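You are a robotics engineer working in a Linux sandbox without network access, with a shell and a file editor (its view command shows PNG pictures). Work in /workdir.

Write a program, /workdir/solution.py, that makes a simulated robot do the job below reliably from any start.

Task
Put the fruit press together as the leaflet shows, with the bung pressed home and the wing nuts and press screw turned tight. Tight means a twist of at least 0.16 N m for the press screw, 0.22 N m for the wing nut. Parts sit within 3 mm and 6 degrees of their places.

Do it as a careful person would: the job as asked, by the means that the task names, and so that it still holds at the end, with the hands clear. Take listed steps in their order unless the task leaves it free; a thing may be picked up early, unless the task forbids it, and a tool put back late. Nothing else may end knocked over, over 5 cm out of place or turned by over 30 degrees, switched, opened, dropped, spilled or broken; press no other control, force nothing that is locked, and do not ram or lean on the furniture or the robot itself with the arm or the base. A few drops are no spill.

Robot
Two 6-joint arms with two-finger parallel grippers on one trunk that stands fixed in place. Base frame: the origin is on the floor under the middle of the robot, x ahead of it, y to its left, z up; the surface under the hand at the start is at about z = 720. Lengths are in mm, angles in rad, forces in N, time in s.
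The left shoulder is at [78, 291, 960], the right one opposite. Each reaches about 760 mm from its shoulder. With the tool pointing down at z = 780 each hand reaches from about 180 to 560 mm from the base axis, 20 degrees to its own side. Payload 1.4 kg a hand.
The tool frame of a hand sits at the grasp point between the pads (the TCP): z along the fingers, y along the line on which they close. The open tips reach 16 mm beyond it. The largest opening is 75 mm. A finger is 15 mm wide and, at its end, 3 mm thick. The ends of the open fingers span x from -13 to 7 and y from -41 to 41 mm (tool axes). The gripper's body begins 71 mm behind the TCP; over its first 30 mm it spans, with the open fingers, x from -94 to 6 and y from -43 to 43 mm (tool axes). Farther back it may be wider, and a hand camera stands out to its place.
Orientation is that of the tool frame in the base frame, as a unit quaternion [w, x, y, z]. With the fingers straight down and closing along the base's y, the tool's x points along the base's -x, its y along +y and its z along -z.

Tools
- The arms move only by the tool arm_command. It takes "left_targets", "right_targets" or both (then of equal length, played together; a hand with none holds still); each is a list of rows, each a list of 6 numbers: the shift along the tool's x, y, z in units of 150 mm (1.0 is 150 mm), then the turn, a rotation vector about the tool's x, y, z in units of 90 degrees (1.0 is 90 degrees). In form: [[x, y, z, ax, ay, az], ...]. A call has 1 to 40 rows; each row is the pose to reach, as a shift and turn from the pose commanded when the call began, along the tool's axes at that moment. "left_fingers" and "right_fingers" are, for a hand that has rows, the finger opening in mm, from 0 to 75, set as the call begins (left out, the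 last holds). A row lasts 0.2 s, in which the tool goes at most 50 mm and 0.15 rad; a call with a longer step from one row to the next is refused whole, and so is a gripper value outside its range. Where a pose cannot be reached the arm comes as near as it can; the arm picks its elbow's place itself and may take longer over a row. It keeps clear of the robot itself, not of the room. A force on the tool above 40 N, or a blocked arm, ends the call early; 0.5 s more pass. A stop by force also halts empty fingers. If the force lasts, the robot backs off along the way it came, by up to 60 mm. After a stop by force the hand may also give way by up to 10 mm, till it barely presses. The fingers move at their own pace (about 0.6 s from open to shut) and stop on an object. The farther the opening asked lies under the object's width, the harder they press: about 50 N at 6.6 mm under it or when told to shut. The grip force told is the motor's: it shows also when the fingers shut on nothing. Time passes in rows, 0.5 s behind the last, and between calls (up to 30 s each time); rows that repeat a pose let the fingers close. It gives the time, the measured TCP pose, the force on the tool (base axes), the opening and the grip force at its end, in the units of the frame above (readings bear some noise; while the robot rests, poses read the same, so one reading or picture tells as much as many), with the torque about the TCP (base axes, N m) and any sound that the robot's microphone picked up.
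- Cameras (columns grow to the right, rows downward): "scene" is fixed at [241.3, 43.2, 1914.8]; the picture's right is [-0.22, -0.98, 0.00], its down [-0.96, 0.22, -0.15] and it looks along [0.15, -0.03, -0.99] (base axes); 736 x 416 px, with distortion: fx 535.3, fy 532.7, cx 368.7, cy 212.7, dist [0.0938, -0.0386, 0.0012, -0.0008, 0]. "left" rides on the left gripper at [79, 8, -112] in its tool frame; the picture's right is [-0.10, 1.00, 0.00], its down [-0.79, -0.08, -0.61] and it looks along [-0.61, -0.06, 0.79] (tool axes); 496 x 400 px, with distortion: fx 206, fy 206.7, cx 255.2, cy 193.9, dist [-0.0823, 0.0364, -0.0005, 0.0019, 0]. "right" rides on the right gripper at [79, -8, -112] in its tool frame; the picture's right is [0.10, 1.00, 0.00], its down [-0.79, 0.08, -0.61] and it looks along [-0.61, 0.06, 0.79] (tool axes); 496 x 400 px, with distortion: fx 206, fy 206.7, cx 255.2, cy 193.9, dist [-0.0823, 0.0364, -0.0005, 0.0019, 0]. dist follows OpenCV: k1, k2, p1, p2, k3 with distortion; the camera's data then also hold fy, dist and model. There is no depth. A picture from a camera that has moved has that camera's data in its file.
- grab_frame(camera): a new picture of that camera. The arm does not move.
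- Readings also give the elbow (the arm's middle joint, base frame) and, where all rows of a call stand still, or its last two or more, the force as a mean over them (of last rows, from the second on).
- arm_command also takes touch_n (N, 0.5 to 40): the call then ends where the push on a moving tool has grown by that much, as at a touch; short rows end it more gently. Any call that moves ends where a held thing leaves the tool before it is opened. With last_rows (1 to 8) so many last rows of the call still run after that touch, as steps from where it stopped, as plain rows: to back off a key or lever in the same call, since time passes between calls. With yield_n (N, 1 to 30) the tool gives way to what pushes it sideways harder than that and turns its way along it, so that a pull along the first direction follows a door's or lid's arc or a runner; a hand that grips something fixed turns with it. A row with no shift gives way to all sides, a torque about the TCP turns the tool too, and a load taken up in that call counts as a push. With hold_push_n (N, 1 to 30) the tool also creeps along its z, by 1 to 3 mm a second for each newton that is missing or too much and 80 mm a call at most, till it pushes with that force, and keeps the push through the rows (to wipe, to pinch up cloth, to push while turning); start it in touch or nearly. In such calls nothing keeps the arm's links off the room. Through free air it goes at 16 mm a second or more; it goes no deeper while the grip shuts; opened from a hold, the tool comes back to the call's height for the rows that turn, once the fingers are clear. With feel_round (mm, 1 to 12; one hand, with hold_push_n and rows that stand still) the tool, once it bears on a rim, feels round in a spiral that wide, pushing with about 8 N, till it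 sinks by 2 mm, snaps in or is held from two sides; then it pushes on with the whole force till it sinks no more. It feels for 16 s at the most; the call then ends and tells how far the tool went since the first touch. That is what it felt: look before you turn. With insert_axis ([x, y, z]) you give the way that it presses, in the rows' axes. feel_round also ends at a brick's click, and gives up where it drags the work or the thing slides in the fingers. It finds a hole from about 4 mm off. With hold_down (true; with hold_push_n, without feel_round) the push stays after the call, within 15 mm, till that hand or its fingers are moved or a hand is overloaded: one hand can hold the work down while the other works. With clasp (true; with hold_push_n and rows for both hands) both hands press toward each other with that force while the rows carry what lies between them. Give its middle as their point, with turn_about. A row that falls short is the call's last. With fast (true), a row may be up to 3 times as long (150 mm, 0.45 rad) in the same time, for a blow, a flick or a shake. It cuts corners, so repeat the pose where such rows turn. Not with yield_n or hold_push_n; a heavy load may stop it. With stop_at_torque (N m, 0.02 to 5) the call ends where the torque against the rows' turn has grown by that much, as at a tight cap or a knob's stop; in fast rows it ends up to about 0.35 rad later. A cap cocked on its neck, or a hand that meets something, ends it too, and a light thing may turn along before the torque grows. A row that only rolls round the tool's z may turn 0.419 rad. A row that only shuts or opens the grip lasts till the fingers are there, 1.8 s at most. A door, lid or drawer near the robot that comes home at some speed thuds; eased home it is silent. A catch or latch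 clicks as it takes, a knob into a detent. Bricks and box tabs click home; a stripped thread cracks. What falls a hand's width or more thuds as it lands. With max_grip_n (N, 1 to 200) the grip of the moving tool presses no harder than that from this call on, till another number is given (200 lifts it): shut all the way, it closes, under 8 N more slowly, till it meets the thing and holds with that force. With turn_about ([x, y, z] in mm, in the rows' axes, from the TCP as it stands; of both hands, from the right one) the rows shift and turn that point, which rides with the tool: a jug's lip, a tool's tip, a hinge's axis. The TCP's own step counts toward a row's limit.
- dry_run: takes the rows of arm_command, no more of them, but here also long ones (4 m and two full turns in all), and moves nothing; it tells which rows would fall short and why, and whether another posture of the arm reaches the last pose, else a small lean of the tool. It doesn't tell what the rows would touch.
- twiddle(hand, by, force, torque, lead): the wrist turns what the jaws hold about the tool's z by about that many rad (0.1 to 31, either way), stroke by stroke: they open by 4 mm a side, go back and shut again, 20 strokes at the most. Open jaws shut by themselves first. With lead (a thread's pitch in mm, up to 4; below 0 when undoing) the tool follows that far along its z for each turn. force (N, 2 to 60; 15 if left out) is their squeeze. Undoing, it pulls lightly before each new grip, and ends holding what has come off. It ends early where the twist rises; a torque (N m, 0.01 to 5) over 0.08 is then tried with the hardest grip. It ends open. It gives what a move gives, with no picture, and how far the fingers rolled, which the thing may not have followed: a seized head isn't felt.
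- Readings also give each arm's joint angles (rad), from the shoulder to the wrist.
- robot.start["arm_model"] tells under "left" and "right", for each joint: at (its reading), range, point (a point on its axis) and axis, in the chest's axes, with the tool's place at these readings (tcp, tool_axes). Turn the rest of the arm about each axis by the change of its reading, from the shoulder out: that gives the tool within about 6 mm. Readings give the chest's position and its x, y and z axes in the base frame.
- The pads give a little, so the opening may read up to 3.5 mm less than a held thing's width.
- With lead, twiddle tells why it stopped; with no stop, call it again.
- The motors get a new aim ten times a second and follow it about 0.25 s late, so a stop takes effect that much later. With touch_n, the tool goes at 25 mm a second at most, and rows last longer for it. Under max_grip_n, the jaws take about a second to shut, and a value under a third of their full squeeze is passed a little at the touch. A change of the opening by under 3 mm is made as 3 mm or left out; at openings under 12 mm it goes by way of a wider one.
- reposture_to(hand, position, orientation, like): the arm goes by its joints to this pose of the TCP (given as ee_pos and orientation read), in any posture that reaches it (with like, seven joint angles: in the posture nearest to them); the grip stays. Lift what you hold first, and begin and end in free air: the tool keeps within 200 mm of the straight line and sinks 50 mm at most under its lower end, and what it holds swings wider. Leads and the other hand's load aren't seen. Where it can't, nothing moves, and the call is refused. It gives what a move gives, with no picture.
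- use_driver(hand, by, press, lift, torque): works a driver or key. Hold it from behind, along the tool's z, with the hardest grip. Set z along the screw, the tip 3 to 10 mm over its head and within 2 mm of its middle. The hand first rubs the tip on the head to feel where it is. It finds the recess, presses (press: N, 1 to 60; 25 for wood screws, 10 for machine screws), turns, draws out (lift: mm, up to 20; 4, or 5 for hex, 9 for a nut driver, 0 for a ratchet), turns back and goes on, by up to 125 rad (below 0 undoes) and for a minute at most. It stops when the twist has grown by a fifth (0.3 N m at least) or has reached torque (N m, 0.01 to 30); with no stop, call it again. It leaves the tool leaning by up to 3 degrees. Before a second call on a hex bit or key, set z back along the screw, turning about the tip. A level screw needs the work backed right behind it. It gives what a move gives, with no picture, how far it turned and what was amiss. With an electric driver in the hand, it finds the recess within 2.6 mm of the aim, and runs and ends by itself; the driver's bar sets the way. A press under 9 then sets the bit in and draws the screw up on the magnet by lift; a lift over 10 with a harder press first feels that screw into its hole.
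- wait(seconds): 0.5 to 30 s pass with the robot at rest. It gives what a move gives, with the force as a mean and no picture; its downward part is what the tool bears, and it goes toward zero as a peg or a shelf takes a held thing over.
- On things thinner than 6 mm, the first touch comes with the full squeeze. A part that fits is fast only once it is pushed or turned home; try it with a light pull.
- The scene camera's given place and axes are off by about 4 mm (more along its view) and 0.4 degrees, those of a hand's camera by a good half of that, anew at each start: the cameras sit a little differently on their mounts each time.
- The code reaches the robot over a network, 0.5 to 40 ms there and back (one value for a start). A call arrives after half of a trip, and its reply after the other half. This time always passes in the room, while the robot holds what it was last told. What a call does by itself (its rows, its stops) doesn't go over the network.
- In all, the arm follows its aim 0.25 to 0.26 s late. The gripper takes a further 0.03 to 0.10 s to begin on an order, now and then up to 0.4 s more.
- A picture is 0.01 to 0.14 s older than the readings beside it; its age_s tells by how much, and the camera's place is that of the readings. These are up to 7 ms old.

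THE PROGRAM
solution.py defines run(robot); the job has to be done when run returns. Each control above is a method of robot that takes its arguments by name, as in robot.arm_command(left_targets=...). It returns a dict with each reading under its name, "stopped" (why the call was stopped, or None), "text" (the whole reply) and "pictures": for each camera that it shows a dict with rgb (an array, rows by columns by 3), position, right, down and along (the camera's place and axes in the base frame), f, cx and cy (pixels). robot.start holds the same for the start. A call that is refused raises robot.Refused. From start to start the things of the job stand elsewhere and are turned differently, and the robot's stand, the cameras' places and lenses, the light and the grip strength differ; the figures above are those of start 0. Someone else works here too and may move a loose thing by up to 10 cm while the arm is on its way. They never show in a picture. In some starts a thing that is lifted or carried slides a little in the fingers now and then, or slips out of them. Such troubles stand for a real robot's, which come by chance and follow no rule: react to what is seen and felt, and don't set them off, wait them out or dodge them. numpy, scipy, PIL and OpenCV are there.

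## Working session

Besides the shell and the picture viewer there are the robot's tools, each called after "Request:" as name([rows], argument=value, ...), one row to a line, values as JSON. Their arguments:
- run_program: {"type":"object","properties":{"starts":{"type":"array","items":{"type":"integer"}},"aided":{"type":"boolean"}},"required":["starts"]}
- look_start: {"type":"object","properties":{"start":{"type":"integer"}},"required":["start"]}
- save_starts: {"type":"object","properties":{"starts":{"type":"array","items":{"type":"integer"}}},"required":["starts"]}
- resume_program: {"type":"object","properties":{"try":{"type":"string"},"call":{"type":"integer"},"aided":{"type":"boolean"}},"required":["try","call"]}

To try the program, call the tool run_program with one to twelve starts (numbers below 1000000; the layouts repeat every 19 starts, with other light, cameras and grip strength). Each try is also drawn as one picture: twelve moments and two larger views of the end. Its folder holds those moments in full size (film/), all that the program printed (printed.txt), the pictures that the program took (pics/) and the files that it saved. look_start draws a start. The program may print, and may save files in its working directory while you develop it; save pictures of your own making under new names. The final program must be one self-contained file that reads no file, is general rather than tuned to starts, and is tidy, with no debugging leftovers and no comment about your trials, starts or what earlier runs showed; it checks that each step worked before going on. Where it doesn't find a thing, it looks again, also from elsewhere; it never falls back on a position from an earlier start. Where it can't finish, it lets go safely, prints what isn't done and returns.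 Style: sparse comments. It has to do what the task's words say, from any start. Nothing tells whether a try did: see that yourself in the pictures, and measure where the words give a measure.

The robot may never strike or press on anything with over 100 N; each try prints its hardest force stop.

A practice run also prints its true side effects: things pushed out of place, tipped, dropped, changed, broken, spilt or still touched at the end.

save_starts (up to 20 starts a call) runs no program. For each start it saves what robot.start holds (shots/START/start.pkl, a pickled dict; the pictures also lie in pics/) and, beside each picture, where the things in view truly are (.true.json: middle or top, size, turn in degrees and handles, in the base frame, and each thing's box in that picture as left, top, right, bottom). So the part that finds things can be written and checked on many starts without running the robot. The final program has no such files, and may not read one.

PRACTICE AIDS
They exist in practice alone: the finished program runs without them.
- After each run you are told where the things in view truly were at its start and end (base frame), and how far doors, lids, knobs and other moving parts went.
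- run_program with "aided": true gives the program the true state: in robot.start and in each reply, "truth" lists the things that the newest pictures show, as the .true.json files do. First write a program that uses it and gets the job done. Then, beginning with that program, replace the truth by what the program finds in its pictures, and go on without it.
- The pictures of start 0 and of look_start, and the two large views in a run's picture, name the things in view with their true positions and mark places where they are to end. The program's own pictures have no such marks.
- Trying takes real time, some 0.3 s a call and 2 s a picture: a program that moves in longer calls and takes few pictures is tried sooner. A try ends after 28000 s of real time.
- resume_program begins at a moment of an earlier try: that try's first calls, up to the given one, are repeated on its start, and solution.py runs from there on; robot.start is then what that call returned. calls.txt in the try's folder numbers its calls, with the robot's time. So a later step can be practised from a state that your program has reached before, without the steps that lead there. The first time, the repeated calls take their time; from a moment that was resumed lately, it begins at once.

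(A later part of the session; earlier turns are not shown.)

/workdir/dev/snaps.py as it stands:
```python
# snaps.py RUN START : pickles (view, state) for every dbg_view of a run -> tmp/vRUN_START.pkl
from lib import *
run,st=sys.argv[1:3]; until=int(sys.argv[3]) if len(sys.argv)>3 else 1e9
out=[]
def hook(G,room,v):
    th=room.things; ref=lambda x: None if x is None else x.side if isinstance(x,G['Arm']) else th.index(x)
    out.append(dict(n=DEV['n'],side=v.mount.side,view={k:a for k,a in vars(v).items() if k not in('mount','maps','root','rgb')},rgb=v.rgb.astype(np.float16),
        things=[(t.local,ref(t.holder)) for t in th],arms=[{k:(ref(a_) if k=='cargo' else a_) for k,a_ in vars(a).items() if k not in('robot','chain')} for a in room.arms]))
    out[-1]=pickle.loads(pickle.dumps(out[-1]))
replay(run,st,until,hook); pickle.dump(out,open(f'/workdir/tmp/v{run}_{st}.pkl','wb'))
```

```bash
cd /workdir; cat src/h_carry.py
```

```text
# ---------------------------------------------------------------- taking and putting

HOVER, SHUT = 8.0, 1.5
TIP = np.array([2.5, 0, 11.0])


class Carrier(Hands):
    def spot(self, arm, thing):
        """Looks at a thing that is to be taken, and at its neighbours."""
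        room, root = self.room, thing.holder or thing
        view = self.look(arm, root)
        if thing.holder:
            room.adjust([view], {thing: spread(0.7, 0.7, 0.5, 1.5, 1.5, 2)}, reaches=(2, 1.5))
        elif thing.part.alike:
            room.refine([view], thing)
        fit, count = room.agreement([view], thing)
        dbg("  spot", thing, fit, count, room.tint([view], thing))
        dbg_view(room, view)
        place = thing.middle
        for other in room.known():
            if other.holder is None and other not in (self.base, self.leaflet):
                if np.linalg.norm(other.middle - place) < 130 + other.part.size and room.absent(view, other):
                    dbg("  absent", other)
                    other.lose()
        if thing.found and count > 20 and fit < 0.25:
            thing.lose()
        if self.lost():
            raise Failed(f"the {self.lost()[0].part.name} is not where it was")

    def clear_above(self, thing, tool, gap):
        """By how much the tool must rise to have its fingers just above the thing."""
        return float(np.clip(thing.corners[:, 2].max() + 10 - carry(tool, fingertips(gap))[:, 2].min(), 10, 45))

    def grip(self, arm, thing, grasp, width, pinch=False):
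        """Goes down on the thing and shuts the fingers; a pinch is gentle, and of any width."""
        rise, opening = Stop(thing.pose).rise, width + (PINCH_SPARE if pinch else SPARE)
        self.trying = arm, thing.pose @ grasp
        self.travel(arm, arm.solve(shift(z=rise) @ thing.pose @ grasp), opening)
        close = self.clear_above(thing, thing.pose @ grasp, opening)
        for height in (close, 0):
            planned = thing.pose @ grasp
            self.spot(arm, thing)
            goal = thing.pose @ grasp
            cramped = self.planner.crowd_cost(arm, goal[None], np.array([opening]), Stop(thing.pose), [thing], -0.7)
            if cramped[0] >= NO_WAY or np.abs(displacement(planned, goal) * np.repeat([1, 40], 3)).max() > 10:
                self.trying = None
                raise Failed(f"the {thing.part.name} lies otherwise")
            if not height:
                arm.settle(shift(z=close) @ goal, 1.2, TIP)
            arm.line(shift(z=height) @ goal, 20 if height else 8, free=bool(height))
        arm.settle(goal, 1.0, TIP, 2, free=False)
        dbg("  at grasp", arm.miss(goal))
        low = carry(goal, fingertips(opening))[:, 2].min() - thing.corners[:, 2].min()
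        if thing.part.slim and low < 5:
            arm.follow(arm.solve(pose(p=np.outer([0.5, 1], -(low + 2) * UP)) @ goal), (TIP, -1.0 * UP), False)
            dbg("  on table", arm.miss(goal), low)
            arm.fingers(0, max_grip_n=12 if pinch else 200)
        error = offset(inv(arm.pose) @ goal) * [1, 0, 1, 0, 1, 0]
        arm.relax(0, max_grip_n=12 if pinch else 200)
        dbg("  gap", arm.gap, width, arm.miss(goal))
        if arm.gap < SHUT or not pinch and not -5 < arm.gap - width < 2.5:
            arm.fingers(opening)
            raise Failed(f"the {thing.part.name} was missed")
        thing.taken_from, arm.held_gap = Stop(thing.pose), arm.gap
        thing.holder, thing.local, arm.cargo = arm, nudge(error) @ inv(grasp), thing

    def take(self, arm, thing, grasp, width, pinch=False):
        aside, rise = self.planner.way_out(thing), Stop(thing.pose).rise
        self.grip(arm, thing, grasp, width, pinch)
        if aside.any():
            dbg("  aside", aside)
            arm.line(pose(p=aside) @ arm.pose, 8, free=False)
        arm.line(shift(z=rise) @ arm.pose, 15, free=False)

    def make_way(self, thing, plan, goal):
        """Sets aside a loose part without which the plan can be made. Tells whether there was one."""
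        places = {other: other.local for other in self.room.known()
                  if other.holder is None and other.part.holds and other is not thing and other not in self.waiting}
        for other in places:
            other.local = None
        if plan():
            for other in sorted(places, key=lambda other: -other.part.size):
                other.local = places[other]
                other.local = other.local if plan() else None
        blockers = [other for other in places if other.local is None] if plan() else []
        for other in places:
            other.local = places[other]
        if blockers:
            dbg("MAKE WAY", blockers[0])
            self.waiting.append(thing)
            self.place(blockers[0], self.planner.set_downs(blockers[0], [thing.middle, goal.where[:3, 3]]))
            self.waiting.pop()
        return bool(blockers)

    def shove(self, thing):
        """Takes a thing that can't be taken properly by any hold to a better place."""
        slim = thing.part.slim
        stops = self.planner.set_downs(thing) if slim else self.planner.roomier(thing)
        plan = stops and self.planner.plan(thing, stops, rough=True)
        if not plan:
            if stops and self.make_way(thing, lambda: self.planner.plan(thing, stops, rough=True), stops[0]):
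                return
            raise Failed(f"no way to take the {thing.part.name}")
        _, arm, grasp, width, stop = plan
        if slim:
            self.take(arm, thing, grasp, width, pinch=True)
        else:
            self.grip(arm, thing, grasp, width)
        self.put_down(arm, stop, slim)
        self.find()

    def put_down(self, arm, stop, lifted=True):
        """Sets down what the hand holds, however it sits in the fingers. It has to be looked for afterwards."""
        thing, goal = arm.cargo, stop.where @ inv(arm.cargo.local)
        if lifted:
            self.travel(arm, arm.solve(shift(z=stop.rise) @ goal))
        arm.line(goal, 10, free=False)
        self.release(arm, stop)
        thing.lose()

    def inspect(self, arm, view):
        """Fits the held thing to the view. It may have slid in the fingers."""
        room, thing = self.room, arm.cargo
        before, results = thing.local, []
        drop, swing = grid(np.arange(-3, 14, 1.0), span(30, 1.5)).T
        down = unit(-arm.pose[2, :3] * [1, 0, 1])
        for slides in (None, pose(ry(swing), np.outer(drop, down))):
            thing.local = before
            if slides is not None:
                room.choose([view], thing, arm.pose @ slides @ before, 1.0)
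            room.adjust([view], {thing: spread_about(arm.pose, thing.pose, x=1.2, y=1, z=1.2, ax=1, ay=4, az=1)})
            results.append((*room.agreement([view], thing), thing.local))
        fit, count, thing.local = results[int(results[1][0] > 1.15 * results[0][0] + 3 / (results[0][1] + 1))]
        dbg("  in hand", offset(thing.local @ inv(before)) * np.repeat([1, 57.3], 3), results[0][0], results[1][0], count)
        dbg_view(room, view)

    def sight(self, arm, stop):
        """Looks at the held thing and its place together; gives the tool's pose that puts it there."""
        self.inspect(arm, self.look(arm, stop.on))
        return stop.where @ inv(arm.cargo.local)

    def approach(self, arm, stop):
        """Brings the held thing to just above the place where it enters."""
        top, above = shift(z=stop.rise) @ stop.where @ inv(arm.cargo.local), shift(z=stop.entry + HOVER)
        self.trying = arm, stop.where @ inv(arm.cargo.local)
        self.travel(arm, arm.solve(top if stop.peek is None else pose(p=stop.peek) @ top))
        goal = self.sight(arm, stop)
        if stop.peek is not None:
            arm.line(shift(z=stop.rise) @ goal, 12)
        arm.line(above @ goal, 12)
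        for _ in range(3 if stop.on else 0):
            goal = self.sight(arm, stop)
            if arm.miss(above @ goal, arm.foot)[2] > HOVER - 2:
                arm.line(shift(z=HOVER + 4) @ arm.pose, 8, free=False)
            dbg("  off", arm.miss(above @ goal, arm.foot))
            near = np.linalg.norm(arm.miss(goal, arm.foot)[:2]) < 4
            arm.settle(above @ goal, 0.7, arm.foot)
            if near:
                break
        dbg("  settled", arm.miss(above @ goal, arm.foot))
        return goal

    def wiggle(self, arm, goal, radius, push=2.0):
        """Takes the foot of the held thing round a circle, bearing down lightly."""
        turns = np.linspace(0, 2 * np.pi, 9)[:-1]
        circle = radius * np.c_[np.cos(turns), np.sin(turns), 0 * turns]
        arm.follow(arm.solve(pose(p=np.r_[circle, 0.6 * circle, [[0, 0, 0]]]) @ goal), (arm.foot, -push * UP), False)

    def lower(self, arm, goal, entry):
        """Lowers the held thing into its place, feeling round where it catches."""
        radii, drift = [1.2, 2, 2, 3, 3, 4, 2.5, 1.5], np.zeros(3)
        left = -arm.miss(goal, arm.foot)[2]
        if not entry:
            return arm.line(shift(z=-1.5) @ goal, 5, free=False)
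        while left > 2.5:
            if np.linalg.norm(arm.miss(goal, arm.foot)[:2]) > 7:
                raise Failed(f"the {arm.cargo.part.name} went astray")
            height = max(left - (HOVER + 10 if left > entry else 20), -2)
            arm.line(pose(p=drift + height * UP) @ goal, 5 if left > entry else 8, free=False)
            left = -arm.miss(goal, arm.foot)[2]
            dbg("  lower", height, arm.miss(goal, arm.foot), arm.force)
            caught = left
            while left > max(height, 0) + 3.2 and left > caught - 4:
                if not radii:
                    raise Failed(f"the {arm.cargo.part.name} doesn't go in")
                if left > entry - 4:
                    drift[:2] = np.clip(drift + 0.6 * arm.miss(goal, arm.foot), -6, 6)[:2]
                self.wiggle(arm, pose(p=drift + max(left - 4, -2) * UP) @ goal, radii.pop(0))
                left = -arm.miss(goal, arm.foot)[2]
                dbg("  wiggle", arm.miss(goal, arm.foot), arm.force)
            if height < 0 and left < 3.2:
                return
            drift[:] = 0

    def release(self, arm, stop, sure=False):
        """Lets go and, unless sure of it, looks whether the thing sits in its seat."""
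        thing = arm.cargo
        arm.relax()
        arm.cargo, aside = None, (thing.pose - stop.where)[:3, 3] * [1, 1, 0] * (stop.on is None)
        thing.put(pose(p=aside) @ (stop.where if stop.lands is None else stop.lands), stop.on)
        arm.fingers(arm.gap + stop.spare + 1.5)
        top = shift(z=stop.rise) @ arm.pose
        arm.line(shift(z=self.clear_above(thing, arm.pose, arm.gap) + 8) @ arm.pose, 8, free=False)
        if stop.on and not sure:
            self.check(self.look(arm, stop.on), thing, stop.entry)
        arm.line(top, 20, free=False)

    def empty_hands(self, keep=None):
        """Puts back what the hands hold, but for the thing to keep."""
        for arm in self.arms:
            if arm.cargo not in (None, keep):
                self.put_down(arm, arm.cargo.taken_from)
                self.find()

    def bring(self, thing, goals, middles=(), taste=None):
        """Carries the thing to just above one of the goals, if need be putting it down to take it anew."""
        self.empty_hands(thing)
        for _ in range(7):
            self.need(thing)
            plan = self.planner.plan(thing, goals, middles, taste)
            if plan is None:
                if thing.holder in self.arms:
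                    self.empty_hands()
                elif not self.make_way(thing, lambda: self.planner.plan(thing, goals, middles, taste), goals[0]):
                    self.shove(thing)
                continue
            _, arm, grasp, width, stop = plan
            if arm.cargo is None:
                self.take(arm, thing, grasp, width)
            goal = self.approach(arm, stop)
            if stop in goals:
                return arm, stop, goal
            self.lower(arm, goal, stop.entry)
            self.release(arm, stop)
        raise Failed(f"the {thing.part.name} can't be taken the right way")

    def place(self, thing, goals, middles=(), taste=None):
        if any(goal.holds(thing) for goal in goals):
            return
        arm, stop, goal = self.bring(thing, goals, middles, taste)
        self.lower(arm, goal, stop.entry)
        self.release(arm, stop)

    def check(self, view, thing, entry):
        """Makes sure that a thing sits in its place, and not above or beside it."""
        room, seat, results = self.room, thing.pose, []
        for shifts in ([[0, 0, 0]], np.outer(np.arange(5, entry + 12, 1.5), UP)):
            room.choose([view], thing, pose(p=shifts) @ seat, 1.0)
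            room.adjust([view], {thing: spread(0.7, 0.7, 1.5, 1.5, 1.5, 1)})
            fit, count = room.agreement([view], thing)
            results.append((fit, count, thing.pose))
            dbg("PLACED", thing, offset(inv(seat) @ thing.pose) * np.repeat([1, 57.3], 3), *room.agreement([view], thing))
            thing.put(seat, thing.holder)
        dbg_view(room, view)
        fit, count, where = results[int(results[1][0] > 1.15 * results[0][0] + 3 / (results[0][1] + 1))]
        if fit < 0.3 and count > 15:
            thing.lose()
            raise Failed(f"the {thing.part.name} is not in its place")
        if where[2, 3] > seat[2, 3] + 4:
            thing.put(where, thing.holder)
            raise Failed(f"the {thing.part.name} is not seated")

    def withdraw(self):
        """After a mishap: takes the hands straight up, and puts back what has turned in the fingers."""
        for arm in self.arms:
            low = carry(arm.pose, fingertips(arm.gap))[:, 2].min()
            if arm.cargo and arm.gap < SHUT:
                arm.cargo.lose()
                arm.cargo = None
            if not arm.cargo and arm.gap > SHUT and arm.squeeze > 5:
                arm.relax(arm.gap + 12)
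            if arm.cargo:
                low = min(low, arm.cargo.corners[:, 2].min())
            if low < ABOVE_ALL - 10:
                arm.line(shift(z=ABOVE_ALL - low) @ arm.pose, 15, free=False)
            if arm.cargo and abs(arm.gap - arm.held_gap) > 4:
                self.put_down(arm, arm.cargo.taken_from)

    def attempt(self, step, *details):
        """Does a step; after a mishap, again and by preference in another way."""
        self.planner.shunned = []
        for tries_left in range(9, -1, -1):
            try:
                self.trying, self.waiting = None, []
                self.withdraw()
                self.find()
                for arm in self.arms:
                    if arm.adrift:
                        self.park(arm)
                        arm.resync()
                return step(*details)
            except Failed as why:
                dbg("FAILED", why)
                self.planner.shunned += [self.trying] if self.trying else []
                if not tries_left:
                    raise
```

```bash
cd /workdir; cat src/i_turn.py src/j_steps.py
```

```text
# ---------------------------------------------------------------- turning

BITE, TIGHT, TIGHT_PUSH = 0.1, 0.3, 9.0
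CRANK, BAR = 33.0, 92.4


def clockwise(point, deg, pitch=0.0):
    """The motion of a right-hand thread that stands upright at the point."""
    return pose(rz(-deg), point - np.multiply.outer(deg, UP) * pitch / 360) @ pose(p=-point)


class Turner(Carrier):
    def captive(self, arm):
        """Whether the foot of the held thing is kept from going to and fro."""
        here, places = arm.pose, []
        for way in (5, -5):
            arm.follow([arm.solve(here @ shift(y=way))], free=False, rest=2)
            places.append(carry(arm.pose, arm.foot))
        dbg("  play", places[0] - places[1])
        return np.linalg.norm(places[0] - places[1]) < 4.5

    def enter(self, arm, stop, goal):
        """Sets the held thing into a narrow seat, feeling for it in a spiral with the lightest touch."""
        share = np.linspace(0, 1, 36)
        for radius in (2.0, 3.0, 4.0, 3.0, 5.0):
            mouth = shift(z=stop.entry) @ goal
            arm.line(shift(z=-3) @ mouth, 4, free=False)
            dbg("  down", arm.miss(mouth, arm.foot))
            if arm.miss(mouth, arm.foot)[2] < 4:
                centre = np.clip(0.5 * arm.miss(mouth, arm.foot), -2, 2) * [1, 1, 0]
                spiral = rz(1260 * share) @ [radius, 0, 0] * np.sqrt(share)[:, None] - np.outer(3 + 2 * share, UP)
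                arm.follow(arm.solve(pose(p=centre + spiral) @ mouth), free=False)
                dbg("  felt", arm.miss(mouth, arm.foot))
            self.wiggle(arm, shift(z=-7) @ mouth, 1.5, 2.0)
            dbg("  pushed", arm.miss(mouth, arm.foot))
            depth = arm.miss(mouth, arm.foot)[2]
            if 1.5 < depth < stop.entry + 4 and (depth > 12 or self.captive(arm)):
                arm.line(goal, 6, free=False)
                self.wiggle(arm, goal, 1.0, 3.0)
                dbg("  home", arm.miss(mouth, arm.foot))
                return goal
            arm.line(shift(z=HOVER) @ mouth, 6, free=False)
            goal = self.sight(arm, stop)
            arm.settle(shift(z=stop.entry + HOVER) @ goal, 0.7, arm.foot)
        raise Failed(f"the {arm.cargo.part.name} doesn't go in")

    def press(self, arm, goal):
        """Presses the held thing down, harder and harder. Tells whether it snapped in."""
        arm.heard, force = [], 2.0
        while force < 41 and arm.force[2] < 32 and arm.miss(goal, arm.foot)[2] < 7 and not arm.heard:
            force += 3
            arm.follow([arm.solve(goal)] * 2, (arm.foot, -force * UP), False)
            dbg("  press", force, arm.miss(goal, arm.foot), arm.force)
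        arm.follow([arm.solve(goal)] * 5, (arm.foot, np.outer([-1.1, -1.1, -0.7, -0.4, -0.1], force * UP)), False)
        return bool(arm.heard)

    def gauge(self, arm, thing, sure=False):
        """Finds how a part stands on its thread; unless sure of its turn, it tries all turns."""
        room, view, first, results = self.room, self.look(arm, self.base), thing.pose, []
        for yaw in range(0, 180, 15):
            thing.put(first @ pose(rz(yaw)), thing.holder)
            spins, heights = grid(span(6, 3), span(thing.part.pitch + 1, 0.8)).T
            room.choose([view], thing, thing.pose @ pose(rz(spins), np.outer(heights, UP)), 1.0)
            room.adjust([view], {thing: spread(z=1.5, az=3)}, reaches=(2, 1.5))
            results.append((room.agreement([view], thing)[0], thing.local))
            if sure and results[0][0] > 0.5:
                break
        fit, thing.local = max(results, key=lambda result: result[0])
        dbg("  gauge", thing, fit, room.tint([view], thing), len(results))
        dbg_view(room, view)
        if fit < 0.25:
            thing.lose()
            raise Failed(f"the {thing.part.name} is not on its thread")

    def stroke_room(self, arm, tools, thing):
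        """How far clockwise the arm can turn these tool poses about the thing."""
        paths = clockwise(thing.pose[:3, 3], np.arange(0, 181, 7.5)) @ tools[:, None]
        free = arm.chain.margin(arm.solve(np.array([paths, shift(z=15) @ paths]), exact=False)).min(0) > 0.1
        if free.any():
            hand = arm.hand_balls(60)
            hand = hand[hand[:, 2] < -10]
            balls = np.dstack([carry(paths[free], hand[:, :3]), np.tile(hand[:, 3], (free.sum(), 1))])
            free[free] = self.room.clearance(balls, self.planner.obstacles(thing), 5) > 3
        return np.cumprod(free, 1)[:, 1:].sum(1) * 7.5

    def purchase(self, thing, twists):
        """Which of these holds on a part on its thread gives the longest stroke: arm, grasp and width."""
        options, tilts = [], np.arange(5, 51, 5.0)
        for arm, (frame, width), flip in itertools.product(self.arms, twists, (0, 180)):
            grasps = frame @ pose(pointing(flip, tilts)) @ pose(p=-TIP)
            angles = self.stroke_room(arm, thing.pose @ grasps, thing)
            far = np.linalg.norm(arm.pose[:3, 3] - thing.middle) > 150
            options += [(min(angle, 150 if len(twists) > 1 else 35) - abs(tilt - 15) / 2 - 20 * far, arm, grasp, width)
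                        for angle, tilt, grasp in zip(angles, tilts, grasps) if angle > 10]
        if not options:
            return self.purchase(thing, thing.part.twists) if len(twists) == 1 else None
        return max(options, key=lambda option: option[0])[1:]

    def stroke(self, arm, thing, step, push, running, most):
        """Turns the gripped part step by step, till the twist has grown by most. Tells the twists felt."""
        first, axis, gap, angle, twists = arm.pose, thing.pose[:3, 3], arm.gap, 0.0, [running]
        reach = max(self.stroke_room(arm, first[None], thing)[0], 15)
        while angle < reach and twists[-1] < running + most:
            end = min(angle + (step if twists[-1] < running + BITE else 5), reach)
            path = clockwise(axis, np.linspace(angle, end, int((end - angle) / 7.6) + 2)[1:], thing.part.pitch) @ first
            arm.follow(arm.solve(path), (TIP, -push * UP), False)
            dbg("  twist", end, arm.torque[2], np.degrees(displacement(arm.pose, path[-1])[5]), arm.gap)
            if abs(arm.gap - gap) > 0.8:
                break
            angle = end
            twists.append(arm.torque[2])
        turned = -heading(arm.pose[:3, :3] @ first[:3, :3].T @ [1, 0, 0]) % 360
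        thing.put(clockwise(axis, turned if turned < 270 else 0, thing.part.pitch) @ thing.pose, thing.holder)
        return twists[1:], twists[-1] < running + BITE and angle == reach

    def wind(self, nut, seat):
        """Turns a nut down to the seat's height, by the tips and by the hub in turn, then tight by the tips."""
        history, smooth, left = [], True, nut.pose[2, 3] - seat
        for _ in range(60):
            hold = self.purchase(nut, nut.part.twists[:2 if smooth or left > 2.5 else 1])
            if hold is None:
                raise Failed("the wing nut is out of reach")
            arm, grasp, width = hold
            above, by_tips = shift(z=12) @ nut.pose @ grasp, width == nut.part.twists[0][1]
            dbg("STROKE", arm, tilt_of(above), width)
            back = wrap(heading(above[:3, 1]) - heading(arm.pose[:3, 1]) - 90) + 90
            path = arm.solve(clockwise(nut.middle, back * np.linspace(0.9, 0, 10)) @ above)
            if np.linalg.norm(arm.miss(above)) < 40 and arm.chain.margin(path).min() > 0.04 and np.abs(path[0] - arm.q).max() < 0.8:
                arm.sweep(path, fingers=62)
            else:
                self.travel(arm, arm.solve(shift(z=8) @ above), 62)
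            self.gauge(arm, nut, smooth)
            if np.linalg.norm(displacement(above, nut.pose @ grasp)[3:]) > 0.15:
                continue
            left, running = nut.pose[2, 3] - seat, np.median(history) if len(history) > 2 else 0.15
            arm.line(nut.pose @ grasp, 8, free=False)
            arm.settle(nut.pose @ grasp, 1.5, TIP, 2, free=False)
            arm.relax(0, max_grip_n=200)
            dbg("  gap", arm.gap, arm.miss(nut.pose @ grasp, TIP))
            twists, step = [], 180 if left > 3 else 30 if left > 1.5 else 12 if smooth else 6
            if abs(arm.gap + 1.1 - width) < 1.3:
                twists, smooth = self.stroke(arm, nut, step, 3.0 * (left > 6), running, 1.5 * TIGHT if by_tips else BITE)
                arm.relax()
            arm.fingers(62)
            if by_tips and left < 2 and max(twists, default=0) > running + TIGHT:
                return arm.line(shift(z=15) @ arm.pose, 8, free=False)
            history += twists if smooth else []
        raise Failed("the wing nut doesn't get tight")

    def crank_attitude(self, centre):
        """The arm and the turn of its hand with which the closed fingertips go round the centre best."""
        ring = centre + np.vstack([at_height(ngon(CRANK + 10, 6), z) for z in (-10, 10)])
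        yaw, tilt = grid(np.arange(-90, 91, 10), np.arange(15, 66, 5)).T
        options = []
        for arm in self.arms:
            stack = arm.solve(pose(pointing(yaw, tilt)[:, None], ring) @ pose(p=-TIP), exact=False)
            margin = arm.chain.margin(stack).min(1)
            cost = tilt / 10 + 15 * np.maximum(0.35 - margin, 0) ** 2 + 0.5 * np.abs(stack[:, 0, 4] - np.pi / 2)
            options += [(cost[k], arm, pointing(yaw[k], tilt[k])) for k in np.flatnonzero(margin > 0.08)]
        if not options:
            raise Failed("the screw is out of reach")
        return min(options, key=lambda option: option[0])[1:]

    def crank(self, screw, seat):
        """Turns the screw down to the seat's height and tight, with the closed fingertips on its bar."""
        def tip_at(angle, height):
            return pose(R, centre + rz(angle) @ [CRANK, 0, 0] + np.multiply.outer(height + BAR - 7, UP)) @ pose(p=-TIP)

        force, arm = 1.0, None
        for _ in range(16):
            other, R = self.crank_attitude(carry(screw.pose, BAR * UP))
            centre = (screw.pose[:3, 3] + 6 * R[:, 2]) * [1, 1, 0]
            near = heading(-R[:, 2])
            above = pose(p=-20 * unit(R[:, 2] * [1, 1, 0]) + 28 * UP) @ tip_at(near, screw.pose[2, 3])
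            if other is arm:
                arm.line(above, 20)
            else:
                arm = other
                self.travel(arm, arm.solve(above), 0)
            self.gauge(arm, screw)
            angle, height = near + wrap(heading(screw.pose[:3, 0]) + 90 - near, 180), screw.pose[2, 3]
            if force >= TIGHT_PUSH and height < seat + 2.5:
                return
            dbg("CRANK", arm, tilt_of(pose(R)), angle, height - seat)
            arm.line(tip_at(angle, height + 28), 20)
            arm.line(tip_at(angle, height), 10)
            force, sink, stop = 1.0, 0.0, max(height - 12, seat + 2) if height > seat + 4 else height - 4
            while height > stop and force < TIGHT_PUSH:
                step = 180 if height > seat + 3 and force < 4 else 20
                angles = angle - np.linspace(0, step, step // 20 + 1)[1:]
                heights = height - (angle - angles) * screw.part.pitch / 360
                path, pushes = tip_at(angles, heights), force * rz(angles) @ [0, -1, 0]
                arm.follow(arm.solve(shift(z=sink) @ path), (TIP, pushes), False)
                lag = wrap(heading(carry(arm.pose, TIP) - centre) - angles[-1])
                give = arm.chain.jacobian(arm.q, carry(arm.pose, TIP))[:3].T @ rz(angles[-1]) @ [0, -1, 0]
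                force = max(force + 0.7 * np.radians(lag) * CRANK / (1e-3 * give ** 2 @ (1 / STIFFNESS)), 0.5)
                sink = np.clip(sink + 0.5 * arm.miss(path[-1], TIP)[2], -8, 4)
                dbg("  crank", wrap(angles[-1]), heights[-1] - seat, "lag", lag, "force", force, arm.miss(path[-1], TIP), np.linalg.norm((carry(arm.pose, TIP) - screw.pose[:3, 3])[:2]), arm.force)
                angle, height = angles[-1] + lag, heights[-1] + lag * screw.part.pitch / 360
            arm.relax()
            arm.line(tip_at(angle + 15, height + 28), 10, free=False)
            screw.put(shift(z=height - screw.pose[2, 3]) @ screw.pose, screw.holder)
        raise Failed("the press screw doesn't get tight")


# ---------------------------------------------------------------- the leaflet's steps

STAGES = ["bung", "strainer disc", "basket cage", "staves", "press ram", "cross beam", "wing nuts", "press screw"]


def upright_hand(arm, tools):
    return np.maximum(np.degrees(np.arccos(np.clip(-tools[:, 2, 2], -1, 1))) - 45, 0) / 15


class Job(Turner):
    def fit_bung(self):
        self.need(self.bung)
        goals = [Stop(pose(rz(yaw), (DRAIN, 0, FLOOR - 7.2)), self.base, 7.2) for yaw in (0, 120, 240)]
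        arm, stop, goal = self.bring(self.bung, goals, self.planner.lay_downs(self.bung))
        snapped = self.press(arm, self.enter(arm, stop, goal))
        self.release(arm, stop, snapped)
        if not snapped:
            raise Failed("the bung doesn't snap home")

    def fit_strainer(self):
        self.place(self.strainer, [Stop(pose(rz(yaw), (0, 0, FLOOR)), self.base, 18) for yaw in (0, 120, 240)])

    def fit_cage(self):
        self.place(self.cage, [Stop(pose(rz(yaw), (0, 0, FLOOR)), self.base, 20) for yaw in (90, -90)])

    def slot_order(self):
        """The slots that take a stave by its narrow sides come first, while there is room beside them."""
        way = unit((self.cage.middle - self.right.chain.shoulder)[:2])
        along = [(self.cage.pose @ slot)[:2, 0] @ way for slot in SLOTS]
        return [SLOTS[k] for k in np.argsort([-abs(a) - 0.01 * a for a in along])]

    def pick_end(self, stave, plan):
        """Takes that end of a fallen stave for its top which gives the better plan."""
        ends, costs = [stave.pose, stave.pose @ pose(ry(180), 98 * UP)], []
        for stave.local in ends:
            costs.append((plan() or [NO_WAY])[0])
        stave.local = ends[np.argmin(costs)]

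    def fit_stave(self, slot):
        seat = self.cage.pose @ slot
        goals = [Stop(shift(z=drop) @ slot @ pose(rz(yaw)), self.cage, 72 - drop, seat @ pose(rz(yaw)), cost, 6)
                 for drop, cost in ((0, 0), (8, 0.3), (18, 1.5)) for yaw in (0, 180)]
        staves = [stave for stave in self.staves if stave.found]
        loose = [stave for stave in staves if stave.holder is not self.cage or np.linalg.norm((stave.pose - seat)[:2, 3]) < 10]
        if not loose:
            self.need(next(stave for stave in self.staves if not stave.found))
        pockets = [Stop(pocket, self.rack, 25) for pocket in POCKETS
                   if all(np.linalg.norm((self.rack.pose @ pocket - stave.pose)[:3, 3]) > 15 for stave in loose)]
        for stave in sorted(loose, key=lambda stave: (stave.holder is None, stave.holder is not self.cage)):
            if stave.holder is not self.rack:
                middles = pockets + (self.planner.set_downs(stave) if slant(stave.resting) > 45 else [])
                if stave.holder is None:
                    self.pick_end(stave, lambda: self.planner.plan(stave, goals, middles, upright_hand))
                return self.place(stave, goals, middles, upright_hand)
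        dbg("SLOT", heading(seat[:3, 0]))
        dbg_quiet(True)
        for middles in ([], pockets):
            plans = [self.planner.plan(stave, goals, middles, upright_hand) for stave in loose]
            costs = [plan[0] if plan else NO_WAY for plan in plans]
            if min(costs) < 4.6:
                break
        dbg_quiet(False)
        far = [np.linalg.norm(stave.middle - self.right.chain.shoulder) for stave in loose]
        self.place(loose[np.argmin(costs - 0.004 * np.array(far))], goals, pockets, upright_hand)

    def fit_ram(self):
        """Lowers the ram into the basket. It has play there, and is shifted till it stands in the middle."""
        ram, goals = self.ram, [Stop(pose(rz(yaw), (0, 0, FLOOR + 20)), self.base, 78) for yaw in (0, 120, 240)]
        self.need(ram)
        if ram.holder is self.base:
            plan = self.planner.plan(ram, goals)
            if plan is None:
                raise Failed("no way to take the press ram")
            _, arm, grasp, width, stop = plan
            self.grip(arm, ram, grasp, width)
        else:
            arm, stop, goal = self.bring(ram, goals)
            self.lower(arm, shift(z=7) @ goal, stop.entry - 7)
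        goal = self.sight(arm, stop)
        for tries_left in range(4, -1, -1):
            arm.settle(shift(z=4) @ goal, 0.6, arm.foot)
            arm.line(goal, 4, free=False)
            arm.settle(goal, 0.7, arm.foot, 2, free=False)
            arm.relax(arm.held_gap + 12)
            arm.cargo, error = None, (ram.pose - stop.where)[:3, 3] * [1, 1, 0]
            ram.put(pose(p=error) @ stop.where)
            view = self.look(arm, self.base)
            self.room.choose([view], ram, pose(p=grid(span(4, 1), span(4, 1), [0])) @ stop.where, 1.0)
            self.room.adjust([view], {ram: spread(2, 2, 0.3)})
            ram.put(ram.pose, self.base)
            dbg("  ram at", error, (ram.pose - stop.where)[:3, 3], *self.room.agreement([view], ram))
            dbg_view(self.room, view)
            if np.linalg.norm((ram.pose - stop.where)[:2, 3]) < (1.3 if tries_left > 1 else 2) or not tries_left:
                break
            arm.relax(0)
            ram.put(ram.pose, arm)
            arm.cargo, goal = ram, stop.where @ inv(ram.local)
        arm.line(shift(z=35) @ arm.pose, 8, free=False)
        self.check(self.look(arm, self.base), ram, stop.entry)
        arm.line(shift(z=55) @ arm.pose, 20, free=False)
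        if np.linalg.norm((ram.pose - stop.where)[:2, 3]) > 2.5:
            raise Failed("the press ram is off centre")

    def stand_nut(self, nut):
        """Stands a nut on its foot in the open. Let go at a slant, it tips onto its foot."""
        self.need(nut)
        if slant(nut.resting) > 10:
            goals = [Stop(place @ pose(rx(lean), 8.4 * np.sin(np.radians(abs(lean))) * UP), lands=place, cost=(lean / 40) ** 2, spare=12)
                     for place in self.planner.free_places(nut, np.eye(4)) for lean in (0, -20, 20, -30, 30)]
            self.place(nut, goals, self.planner.lay_downs(nut))

    def fit_beam(self):
        self.place(self.beam, [Stop(pose(rz(yaw), (0, 0, SHOULDER)), self.base, 30, peek=(-45, 0, 0)) for yaw in (90, -90)])

    def fit_nut(self, side):
        """Winds a nut onto the stud on this side; the two nuts are alike."""
        def order(nut):
            if not nut.found:
                return 2, 0
            if nut.holder is self.base:
                return (-2 if side * nut.local[1, 3] > 0 else 3), 0
            return -(nut.holder in self.arms), np.linalg.norm(nut.middle - goals[0].where[:3, 3])

        goals = [Stop(pose(rz(yaw), (0, side * POST, STUD_TOP - 7)), self.base, 7) for yaw in range(0, 360, 15)]
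        nut = min(self.nuts, key=order)
        self.need(nut)
        if nut.holder is not self.base:
            self.stand_nut(nut)
            arm, stop, goal = self.bring(nut, goals, self.planner.set_downs(nut), upright_hand)
            self.enter(arm, stop, goal)
            self.release(arm, stop)
        self.wind(nut, TABLE + BEAM_TOP)

    def fit_screw(self):
        if self.screw.holder is not self.base:
            goals = [Stop(pose(rz(yaw), (0, 0, SHOULDER - 10.5)), self.base, 36.5) for yaw in range(0, 360, 15)]
            arm, stop, goal = self.bring(self.screw, goals, (), upright_hand)
            self.enter(arm, stop, goal)
            self.release(arm, stop)
        self.crank(self.screw, TABLE + FLOOR + 108)

    def steps(self):
        """What is to be done, in the leaflet's order: the stage, a step and its details."""
        yield "bung", self.fit_bung
        yield "strainer disc", self.fit_strainer
        yield "basket cage", self.fit_cage
        for slot in self.slot_order():
            yield "staves", self.fit_stave, slot
        yield "press ram", self.fit_ram
        for nut in self.nuts:
            yield "cross beam", self.stand_nut, nut
        yield "cross beam", self.fit_beam
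        for side in (1, -1):
            yield "wing nuts", self.fit_nut, side
        yield "press screw", self.fit_screw

    def clear_off(self):
        """Puts back whatever is still held, and takes the hands away."""
        for _ in range(3):
            try:
                self.withdraw()
                for arm in self.arms:
                    if arm.cargo:
                        self.put_down(arm, arm.cargo.taken_from)
                    self.park(arm)
                return
            except Failed as why:
                print(f"While clearing off, {why}.")


def run(robot):
    job, stage = Job(robot), STAGES[0]
    try:
        job.survey()
        dbg_save(job, "survey")
        for stage, *step in job.steps():
            job.attempt(*step)
            dbg_save(job, stage)
        print("The press is put together.")
    except Failed as why:
        print(f"Stopped, as {why}. Not done: {', '.join(STAGES[STAGES.index(stage):])}.")
    job.clear_off()
```

```bash
cd /workdir; cat dev/part.sh dev/brief.sh; dev/part.sh 46 18 70 110 | cut -c1-260 | head -60
```

```text
#!/bin/bash
awk -v a=${3:-0} -v b=${4:-99999} '$2>=a && $2<=b' /workdir/runs/$(printf %03d $1)_start$2/log.txt | grep -v 'weigh\|alike\|camera' | sed 's/  */ /g' | cut -c1-${W:-130}
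#!/bin/bash
# brief.sh RUN START [from to]
awk -v a=${3:-0} -v b=${4:-99999} '$2>=a && $2<=b' /workdir/runs/$(printf %03d $1)_start$2/log.txt | grep 'plan\|FAILED\|SAVE\|STOPPED\|SOUND\|MAKE\|FIND ' | sed 's/carries/c/; s/tilts//; s/width.*//; s/stopped in row//' | cut -c1-110
27/12 71 try bung[624.7 -59.1 729.0 yaw -171.4 slant 90.0] 0.37
27/12 71 try bung[599.8 -44.5 729.0 yaw 120.1 slant 90.0] 0.22
27/12 71 try bung[604.9 -44.8 729.0 yaw 132.2 slant 90.0] 0.19
27/12 71 try bung[632.9 124.6 729.0 yaw 30.6 slant 90.0] 0.22
27/12 71 FIND bung[?]
30/13 79 try bung[750.7 341.5 729.1 yaw -89.5 slant 90.0] 0.33
30/13 79 FIND bung[?]
32/14 84 try bung[255.5 591.9 729.0 yaw 6.5 slant 90.0] 0.32
32/14 84 try bung[253.1 519.0 729.0 yaw -173.8 slant 90.0] 0.21
32/14 84 try bung[251.0 471.0 729.0 yaw -179.2 slant 90.0] 0.22
32/14 84 try bung[268.2 -104.7 729.1 yaw -173.0 slant 90.0] 0.27
32/14 84 try bung[340.2 -59.0 729.0 yaw 179.1 slant 90.0] 0.13
32/14 84 FIND bung[?]
34/14 92 STOPPED stopped in row 16 (right hand): the arm was blocked; the commanded pose is now the measured one []
```

```bash
cd /workdir; W=220 dev/part.sh 46 18 84 200 | head -40; ls runs/046_start18 | head -30; sed -n 1,200p dev/debug.py
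```

```text
32/14 84 try bung[255.5 591.9 729.0 yaw 6.5 slant 90.0] 0.32
32/14 84 try bung[253.1 519.0 729.0 yaw -173.8 slant 90.0] 0.21
32/14 84 try bung[251.0 471.0 729.0 yaw -179.2 slant 90.0] 0.22
32/14 84 try bung[268.2 -104.7 729.1 yaw -173.0 slant 90.0] 0.27
32/14 84 try bung[340.2 -59.0 729.0 yaw 179.1 slant 90.0] 0.13
32/14 84 FIND bung[?]
34/14 92 STOPPED stopped in row 16 (right hand): the arm was blocked; the commanded pose is now the measured one []
calls.txt
film
film.png
log.txt
o012.jpg
o013.jpg
o014.jpg
pics
printed.txt
solution.py
tape.pkl


import pickle, time, os, sys
np.set_printoptions(precision=2, suppress=True, linewidth=200)
DEV = dict(n=0, calls=0, t=0.0, live=True)
def fmt(a):
    if isinstance(a, (float, np.floating)): return "%.2f" % a
    if isinstance(a, np.ndarray) and a.shape == (4, 4): return "[%.1f %.1f %.1f yaw %.1f slant %.1f]" % (*a[:3, 3], heading(a[:3, 0]), slant(a))
    if isinstance(a, np.ndarray): return str(a).replace("\n", "")
    if isinstance(a, Thing): return a.part.name + (fmt(a.pose) if a.found else "[?]")
    if isinstance(a, Arm): return a.side
    if isinstance(a, Hands): return " ".join(fmt(t) for t in a.room.things if t.part.name != "stave") + "".join("\n  %s %s" % (m.side, fmt(m.errors * np.repeat([1, 57.3, 1, 57.3], [3, 8, 3, 3]))) for m in a.arms)
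    return str(a)
def dbg_quiet(on): DEV['quiet'] = on
def dbg(*a):
    if DEV.get('quiet'): return
    print("%d/%d %.0f" % (DEV["calls"], DEV["n"], DEV["t"]), *map(fmt, a), flush=True, file=DEV.get("log") or sys.stdout)
def overlay(room, v, sc=2, at=None, half=40, text="", things=None, balls=False):
    im = cv2.resize(v.rgb[:, :, ::-1].clip(0, 255).astype(np.uint8), None, fx=sc, fy=sc, interpolation=cv2.INTER_CUBIC)
    P = room.outline(v, room.known() if things is None else things)[0]
    for p in (v.project(P) + .5) * sc - .5: cv2.circle(im, tuple(np.round(p * 8).astype(int)), 6 if sc < 3 else 8, (0, 255, 0), -1, cv2.LINE_AA, 3)
    if balls:
        for b in v.balls:
            if b[2] > 20: cv2.circle(im, tuple(((v.project(carry(v.pose, b[:3])) + .5) * sc).astype(int)), int(b[3] / b[2] * v.focal[0] * sc), (255, 200, 0), 1)
    if at is not None: im = cv2.getRectSubPix(im, (2 * half * sc, 2 * half * sc), tuple((v.project(np.array(at, float)) + .5) * sc))
    if v.mount.side != "scene": im = im[::-1, ::-1]
    im = np.ascontiguousarray(im); cv2.putText(im, str(text), (3, 18), 0, .6, (0, 255, 255), 1); return im
def dbg_view(room, v, text=""):
    cv2.imwrite(DEV.get("dir", ".") + "/o%03d.jpg" % getattr(v, "n", DEV["n"]), overlay(room, v, 3, text="%d %s" % (getattr(v, "n", DEV["n"]), text)), [1, 88])
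class Tap:
    """Records every call and reply, for replay."""
    def __init__(s, robot):
        s.robot, s.start, s.Refused = robot, robot.start, robot.Refused
        DEV["log"] = open("log.txt", "w")
        s.f = open("tape.pkl", "wb"); pickle.dump(robot.start, s.f)
    def __getattr__(s, name):
        def call(**k):
            r = getattr(s.robot, name)(**k)
            DEV["calls"] += 1; DEV["n"] += name == "grab_frame"; DEV["t"] = r.get("time", DEV["t"])
            keep = dict(r) if name == "grab_frame" else {a: b for a, b in r.items() if a != "pictures"}
            pickle.dump((name, k, keep), s.f); s.f.flush()
            if r.get("stopped") or any("reach" in a for a in r): dbg("STOPPED", r.get("stopped"), [b for a, b in r.items() if "reach" in a])
            snd = [(a, b) for a, b in r.items() if "sound" in a or "heard" in a]
            if snd: dbg("SOUND", snd)
            return r
        return call
def tilt_of(M): return "(hd %.0f tilt %.0f)" % (heading(np.cross(M[:3, 1], UP)), np.degrees(np.arctan2(M[2, 0], -M[2, 2]) * -1))
def save_state(h, name):
    th = h.room.things; ref = lambda x: None if x is None else x.side if isinstance(x, Arm) else th.index(x)
    pickle.dump(dict(things=[(t.local, ref(t.holder)) for t in th], scene=(h.scene.errors, h.scene.doubt), tone=h.scene.tone, dev={k: DEV[k] for k in ("n", "calls", "t")},
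        arms=[{k: (ref(v) if k == "cargo" else v) for k, v in vars(a).items() if k not in ("robot", "chain")} for a in h.arms],
        extra={k: v for k, v in vars(h).items() if k in ("spots",)}), open(name, "wb"))
def load_state(h, name):
    S = pickle.load(open(name, "rb")); th = h.room.things
    ref = lambda x: None if x is None else getattr(h, x) if isinstance(x, str) else th[x]
    for t, (l, o) in zip(th, S["things"]): t.local, t.holder = l, ref(o)
    h.scene.errors, h.scene.doubt = S["scene"]; h.scene.tone = S.get("tone", np.float32([4.8,4.6,4.4])); DEV.update(S["dev"]); vars(h).update(S["extra"])
    for a, d in zip(h.arms, S["arms"]): vars(a).update(d); a.cargo = ref(a.cargo); a.tone = np.float32([4.8,4.6,4.4]) if a.tone is None else a.tone
def dbg_weigh(a, path, travelled, free):
    if a.cargo and free and travelled[1:4].all():
        u = a.strain(path, carry(a.cargo.local, a.cargo.part.middle), UP)[-1]; s = (path[-1] - a.q + a.sag) * travelled
        dbg("  weigh", a.cargo.part.name, a.cargo.part.weight + u @ s / (u @ u), "short", np.degrees(path[-1] - a.q), "sag", np.degrees(a.sag))
def resume(robot, origin, state=None):
    """origin: folder of the try that began at the start; state: pickle path."""
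    t = Tap(robot)
    if "arm_model" not in t.start or "pictures" not in t.start or len(t.start["pictures"]) < 3:
        t.start = pickle.load(open('/workdir/runs/%s/tape.pkl' % origin, 'rb'))
        t.f.seek(0); t.f.truncate(); pickle.dump(t.start, t.f)
    h = Job(t); load_state(h, '/workdir/runs/' + state); return h
def dbg_save(h, name):
    if name == 'survey': DEV['k'] = 0; return save_state(h, 'survey.pkl')
    dbg('SAVE', DEV['k'], name); save_state(h, 's%d.pkl' % DEV['k']); DEV['k'] += 1
def carry_on(h, k0, skip=()):
    """Runs the steps after s<k0>.pkl."""
    DEV['k'] = k0 + 1
    try:
        for k, (name, *step) in enumerate(h.steps()):
            if k > k0:
                if name not in skip: h.attempt(*step)
                dbg_save(h, name)
        print('done')
    except Failed as e: print(e)
    h.clear_off()
```

```bash
cd /workdir; cat dev/lib.py; cat dev/t31.py; sed -n 20,50p runs/046_start18/calls.txt | cut -c1-200
```

```text
import sys,glob,pickle,os,time
os.environ['OMP_NUM_THREADS']=os.environ['OPENBLAS_NUM_THREADS']='1'
for f in sorted(glob.glob('/workdir/src/*.py'))+['/workdir/dev/debug.py']: exec(compile(open(f).read(),f,'exec'))
DEV['dir']='/workdir/tmp'
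def sheet(ims,cols,name='a'):
    h=max(i.shape[0] for i in ims); w=max(i.shape[1] for i in ims)
    ims=[np.pad(i,((0,h-i.shape[0]),(0,w-i.shape[1]),(0,0))) for i in ims]
    while len(ims)%cols: ims.append(ims[0]*0)
    cv2.imwrite(f'/workdir/tmp/{name}.png',np.vstack([np.hstack(ims[i:i+cols]) for i in range(0,len(ims),cols)]))
class End(BaseException): pass
def folder(run,start='*'): return glob.glob(f'/workdir/runs/{int(run):03d}_start{start}')[0]
class Replay:
    class Refused(Exception): pass
    def __init__(s,run,start='*',until=1e9):
        s.f=open(folder(run,start)+'/tape.pkl','rb'); s.start=pickle.load(s.f); s.until=until; DEV.update(n=0,calls=0,t=0.)
    def __getattr__(s,name):
        def call(**k):
            if DEV['calls']>=s.until: raise End('until')
            try: n,_,r=pickle.load(s.f)
            except EOFError: raise End('tape out')
            if n!=name: raise End(f'diverged at {DEV["calls"]}: {name} for {n}')
            DEV['calls']+=1; DEV['n']+=name=='grab_frame'; DEV['t']=r.get('time',DEV['t']); return r
        return call
def tape(run,start='*'):
    f=open(folder(run,start)+'/tape.pkl','rb'); out=[('start',{},pickle.load(f))]
    while True:
        try: out.append(pickle.load(f))
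        except EOFError: return out
def plot(curves,w=260,h=260,dots=True,title=''):
    im=np.full((h,w,3),255,np.uint8); A=np.vstack([np.c_[x,y] for x,y in curves]); lo,hi=A.min(0),A.max(0); hi=hi+1e-6
    f=lambda x,y: np.int32((np.c_[x,y]-lo)/(hi-lo)*[w-20,-(h-34)]+[10,h-16])
    if lo[1]<0<hi[1]: cv2.polylines(im,[f([lo[0],hi[0]],[0,0])],False,(200,200,200))
    for (x,y),c in zip(curves,itertools.cycle([(200,0,0),(0,0,220),(0,150,0),(0,150,200),(150,0,150),(0,0,0)])):
        if dots!='only': cv2.polylines(im,[f(x,y)],False,c,1,cv2.LINE_AA)
        if dots:
            for p in f(x,y): cv2.circle(im,tuple(p),1,c,-1)
    cv2.putText(im,'%s y %.2f..%.2f'%(title,lo[1],hi[1]),(2,12),0,.4,(0,0,0)); cv2.putText(im,'x %.2f..%.2f'%(lo[0],hi[0]),(2,h-3),0,.4,(0,0,0)); return im
import io,contextlib,types
def replay(run,st,until=1e9,hook=None):
    """Runs the run's own solution.py on its tape; returns its module namespace with ['H']."""
    G={}; exec(compile(open(folder(run,st)+'/solution.py').read(),'sol','exec'),G)
    R=Replay(run,st,until); G['DEV']=DEV; DEV['log']=io.StringIO(); G['Tap']=lambda r:r; G['save_state']=lambda h,*a:G.update(H=h)
    G['dbg_view']=lambda room,v,text='': hook and hook(G,room,v)
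    try: G['run'](R)
    except (End,Exception) as e: print("replay end:",e)
    DEV['log']=None; return G
def job(run,st,name=None):
    h=Job(Replay(run,st))
    if name: load_state(h,name if '/' in name else folder(run,st)+'/'+name+'.pkl')
    return h
def snaps(run,st):
    """Yields (n, job, view) with the state as it was at each dbg_view."""
    f=f'/workdir/tmp/v{run}_{st}.pkl'
    if not os.path.exists(f): os.system(f'cd /workdir/dev; python3 snaps.py {run} {st} >/dev/null')
    h=job(run,st); th=h.room.things; ref=lambda x: None if x is None else getattr(h,x) if isinstance(x,str) else th[x]
    for s in pickle.load(open(f,'rb')):
        for t,(l,o) in zip(th,s['things']): t.local,t.holder=l,ref(o)
        for a,d in zip(h.arms,s['arms']): vars(a).update(d); a.cargo=ref(a.cargo)
        v=View.__new__(View); vars(v).update(s['view']); v.mount=getattr(h,s['side']); v.maps={}; v.rgb=s['rgb'].astype(np.float32); v.root=np.sqrt(v.rgb+10); v.n=s['n']
        yield s['n'],h,v
RUNS={s:r for r,ss in ((22,(0,1,3,4,5,6)),(23,(7,8,9,10,11,13)),(24,(14,15,16,17,18)),(21,(2,12))) for s in ss}
def assemble(h):
    b=h.base; h.strainer.put(b.pose@shift(z=FLOOR),b); h.cage.put(b.pose@pose(rz(90),(0,0,FLOOR)),b)
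    for s,slot in zip(h.staves,SLOTS): s.put(h.cage.pose@slot,h.cage)
    h.ram.put(b.pose@shift(z=FLOOR+20),b); h.beam.put(b.pose@pose(rz(90),(0,0,SHOULDER)),b); h.bung.put(b.pose@shift(DRAIN,0,FLOOR-7.2),b)
def topview(h,x=(250,780),y=(-480,330),sc=.55,text='',extra=()):
    im=np.full((int((x[1]-x[0])*sc),int((y[1]-y[0])*sc),3),235,np.uint8)
    f=lambda P: np.int32(np.c_[(y[1]-P[:,1])*sc,(x[1]-P[:,0])*sc]*8)
    col=dict(steel=(170,170,170),cream=(255,60,60),brown=(60,90,130),wood=(90,170,220),red=(40,40,200),brass=(0,160,0),black=(0,0,0))
    S=[(carry(t.pose,s),t) for t in h.room.known() for s in t.part.solids]
    for P,t in sorted(S,key=lambda a:a[0][:,2].max()+1000*(a[1].part.size<30)):
        c=col[t.part.colour] if t is not h.leaflet else (200,220,220)
        if t is h.base and P[:,2].max()<TABLE+18: c=(120,120,200)
        if t is h.base and P[:,2].max()>TABLE+36: c=(70,70,70)
        if t is h.base and 18<P[:,2].max()-TABLE<27: cv2.polylines(im,[cv2.convexHull(f(P))],True,c,1,cv2.LINE_AA,3); continue
        cv2.fillConvexPoly(im,cv2.convexHull(f(P)),c,cv2.LINE_AA,3)
    for P,c in extra: cv2.polylines(im,[f(np.array(P))],False,c,1,cv2.LINE_AA,3)
    cv2.putText(im,str(text),(3,16),0,.6,(0,0,0),2); return im
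from lib import *
run,st,side,a0,a1=int(sys.argv[1]),int(sys.argv[2]),sys.argv[3],int(sys.argv[4]),int(sys.argv[5])
T=tape(run,st); ch=Chain(T[0][2],side); C=ch.fk(np.array(T[0][2][side+'_joint angles'])[JOINTS])
for i,(n,a,r) in enumerate(T):
    if n=='arm_command' and side+'_targets' in a:
        rows=np.array(a[side+'_targets']); C=C@nudge(rows[-1]*np.repeat([150,np.pi/2],3))
    elif n=='reposture_to' and a['hand']==side:
        C=pose(Rotation.from_quat(np.roll(a['orientation'],-1)).as_matrix(),a['position'])
    else: continue
    q=np.array(r[side+'_joint angles'])[JOINTS]
    if a0<=i<=a1: print(i,n[:4],len(rows),r['time'],np.degrees(ch.ik(C)-q).round(1),'q',q.round(2),[k for k in r if not k.startswith(('left','right','chest')) and k not in('time','text','stopped')])
20 28.0 s grab_frame
21 30.6 s arm_command
22 30.6 s grab_frame
23 33.5 s arm_command
24 33.6 s grab_frame
25 38.1 s arm_command
26 71.2 s arm_command
27 71.2 s grab_frame
28 76.1 s arm_command
29 79.4 s arm_command
30 79.4 s grab_frame
31 83.7 s arm_command
32 83.7 s grab_frame
33 88.1 s arm_command
34 92.3 s arm_command
35 93.3 s wait
36 94.1 s reposture_to
```

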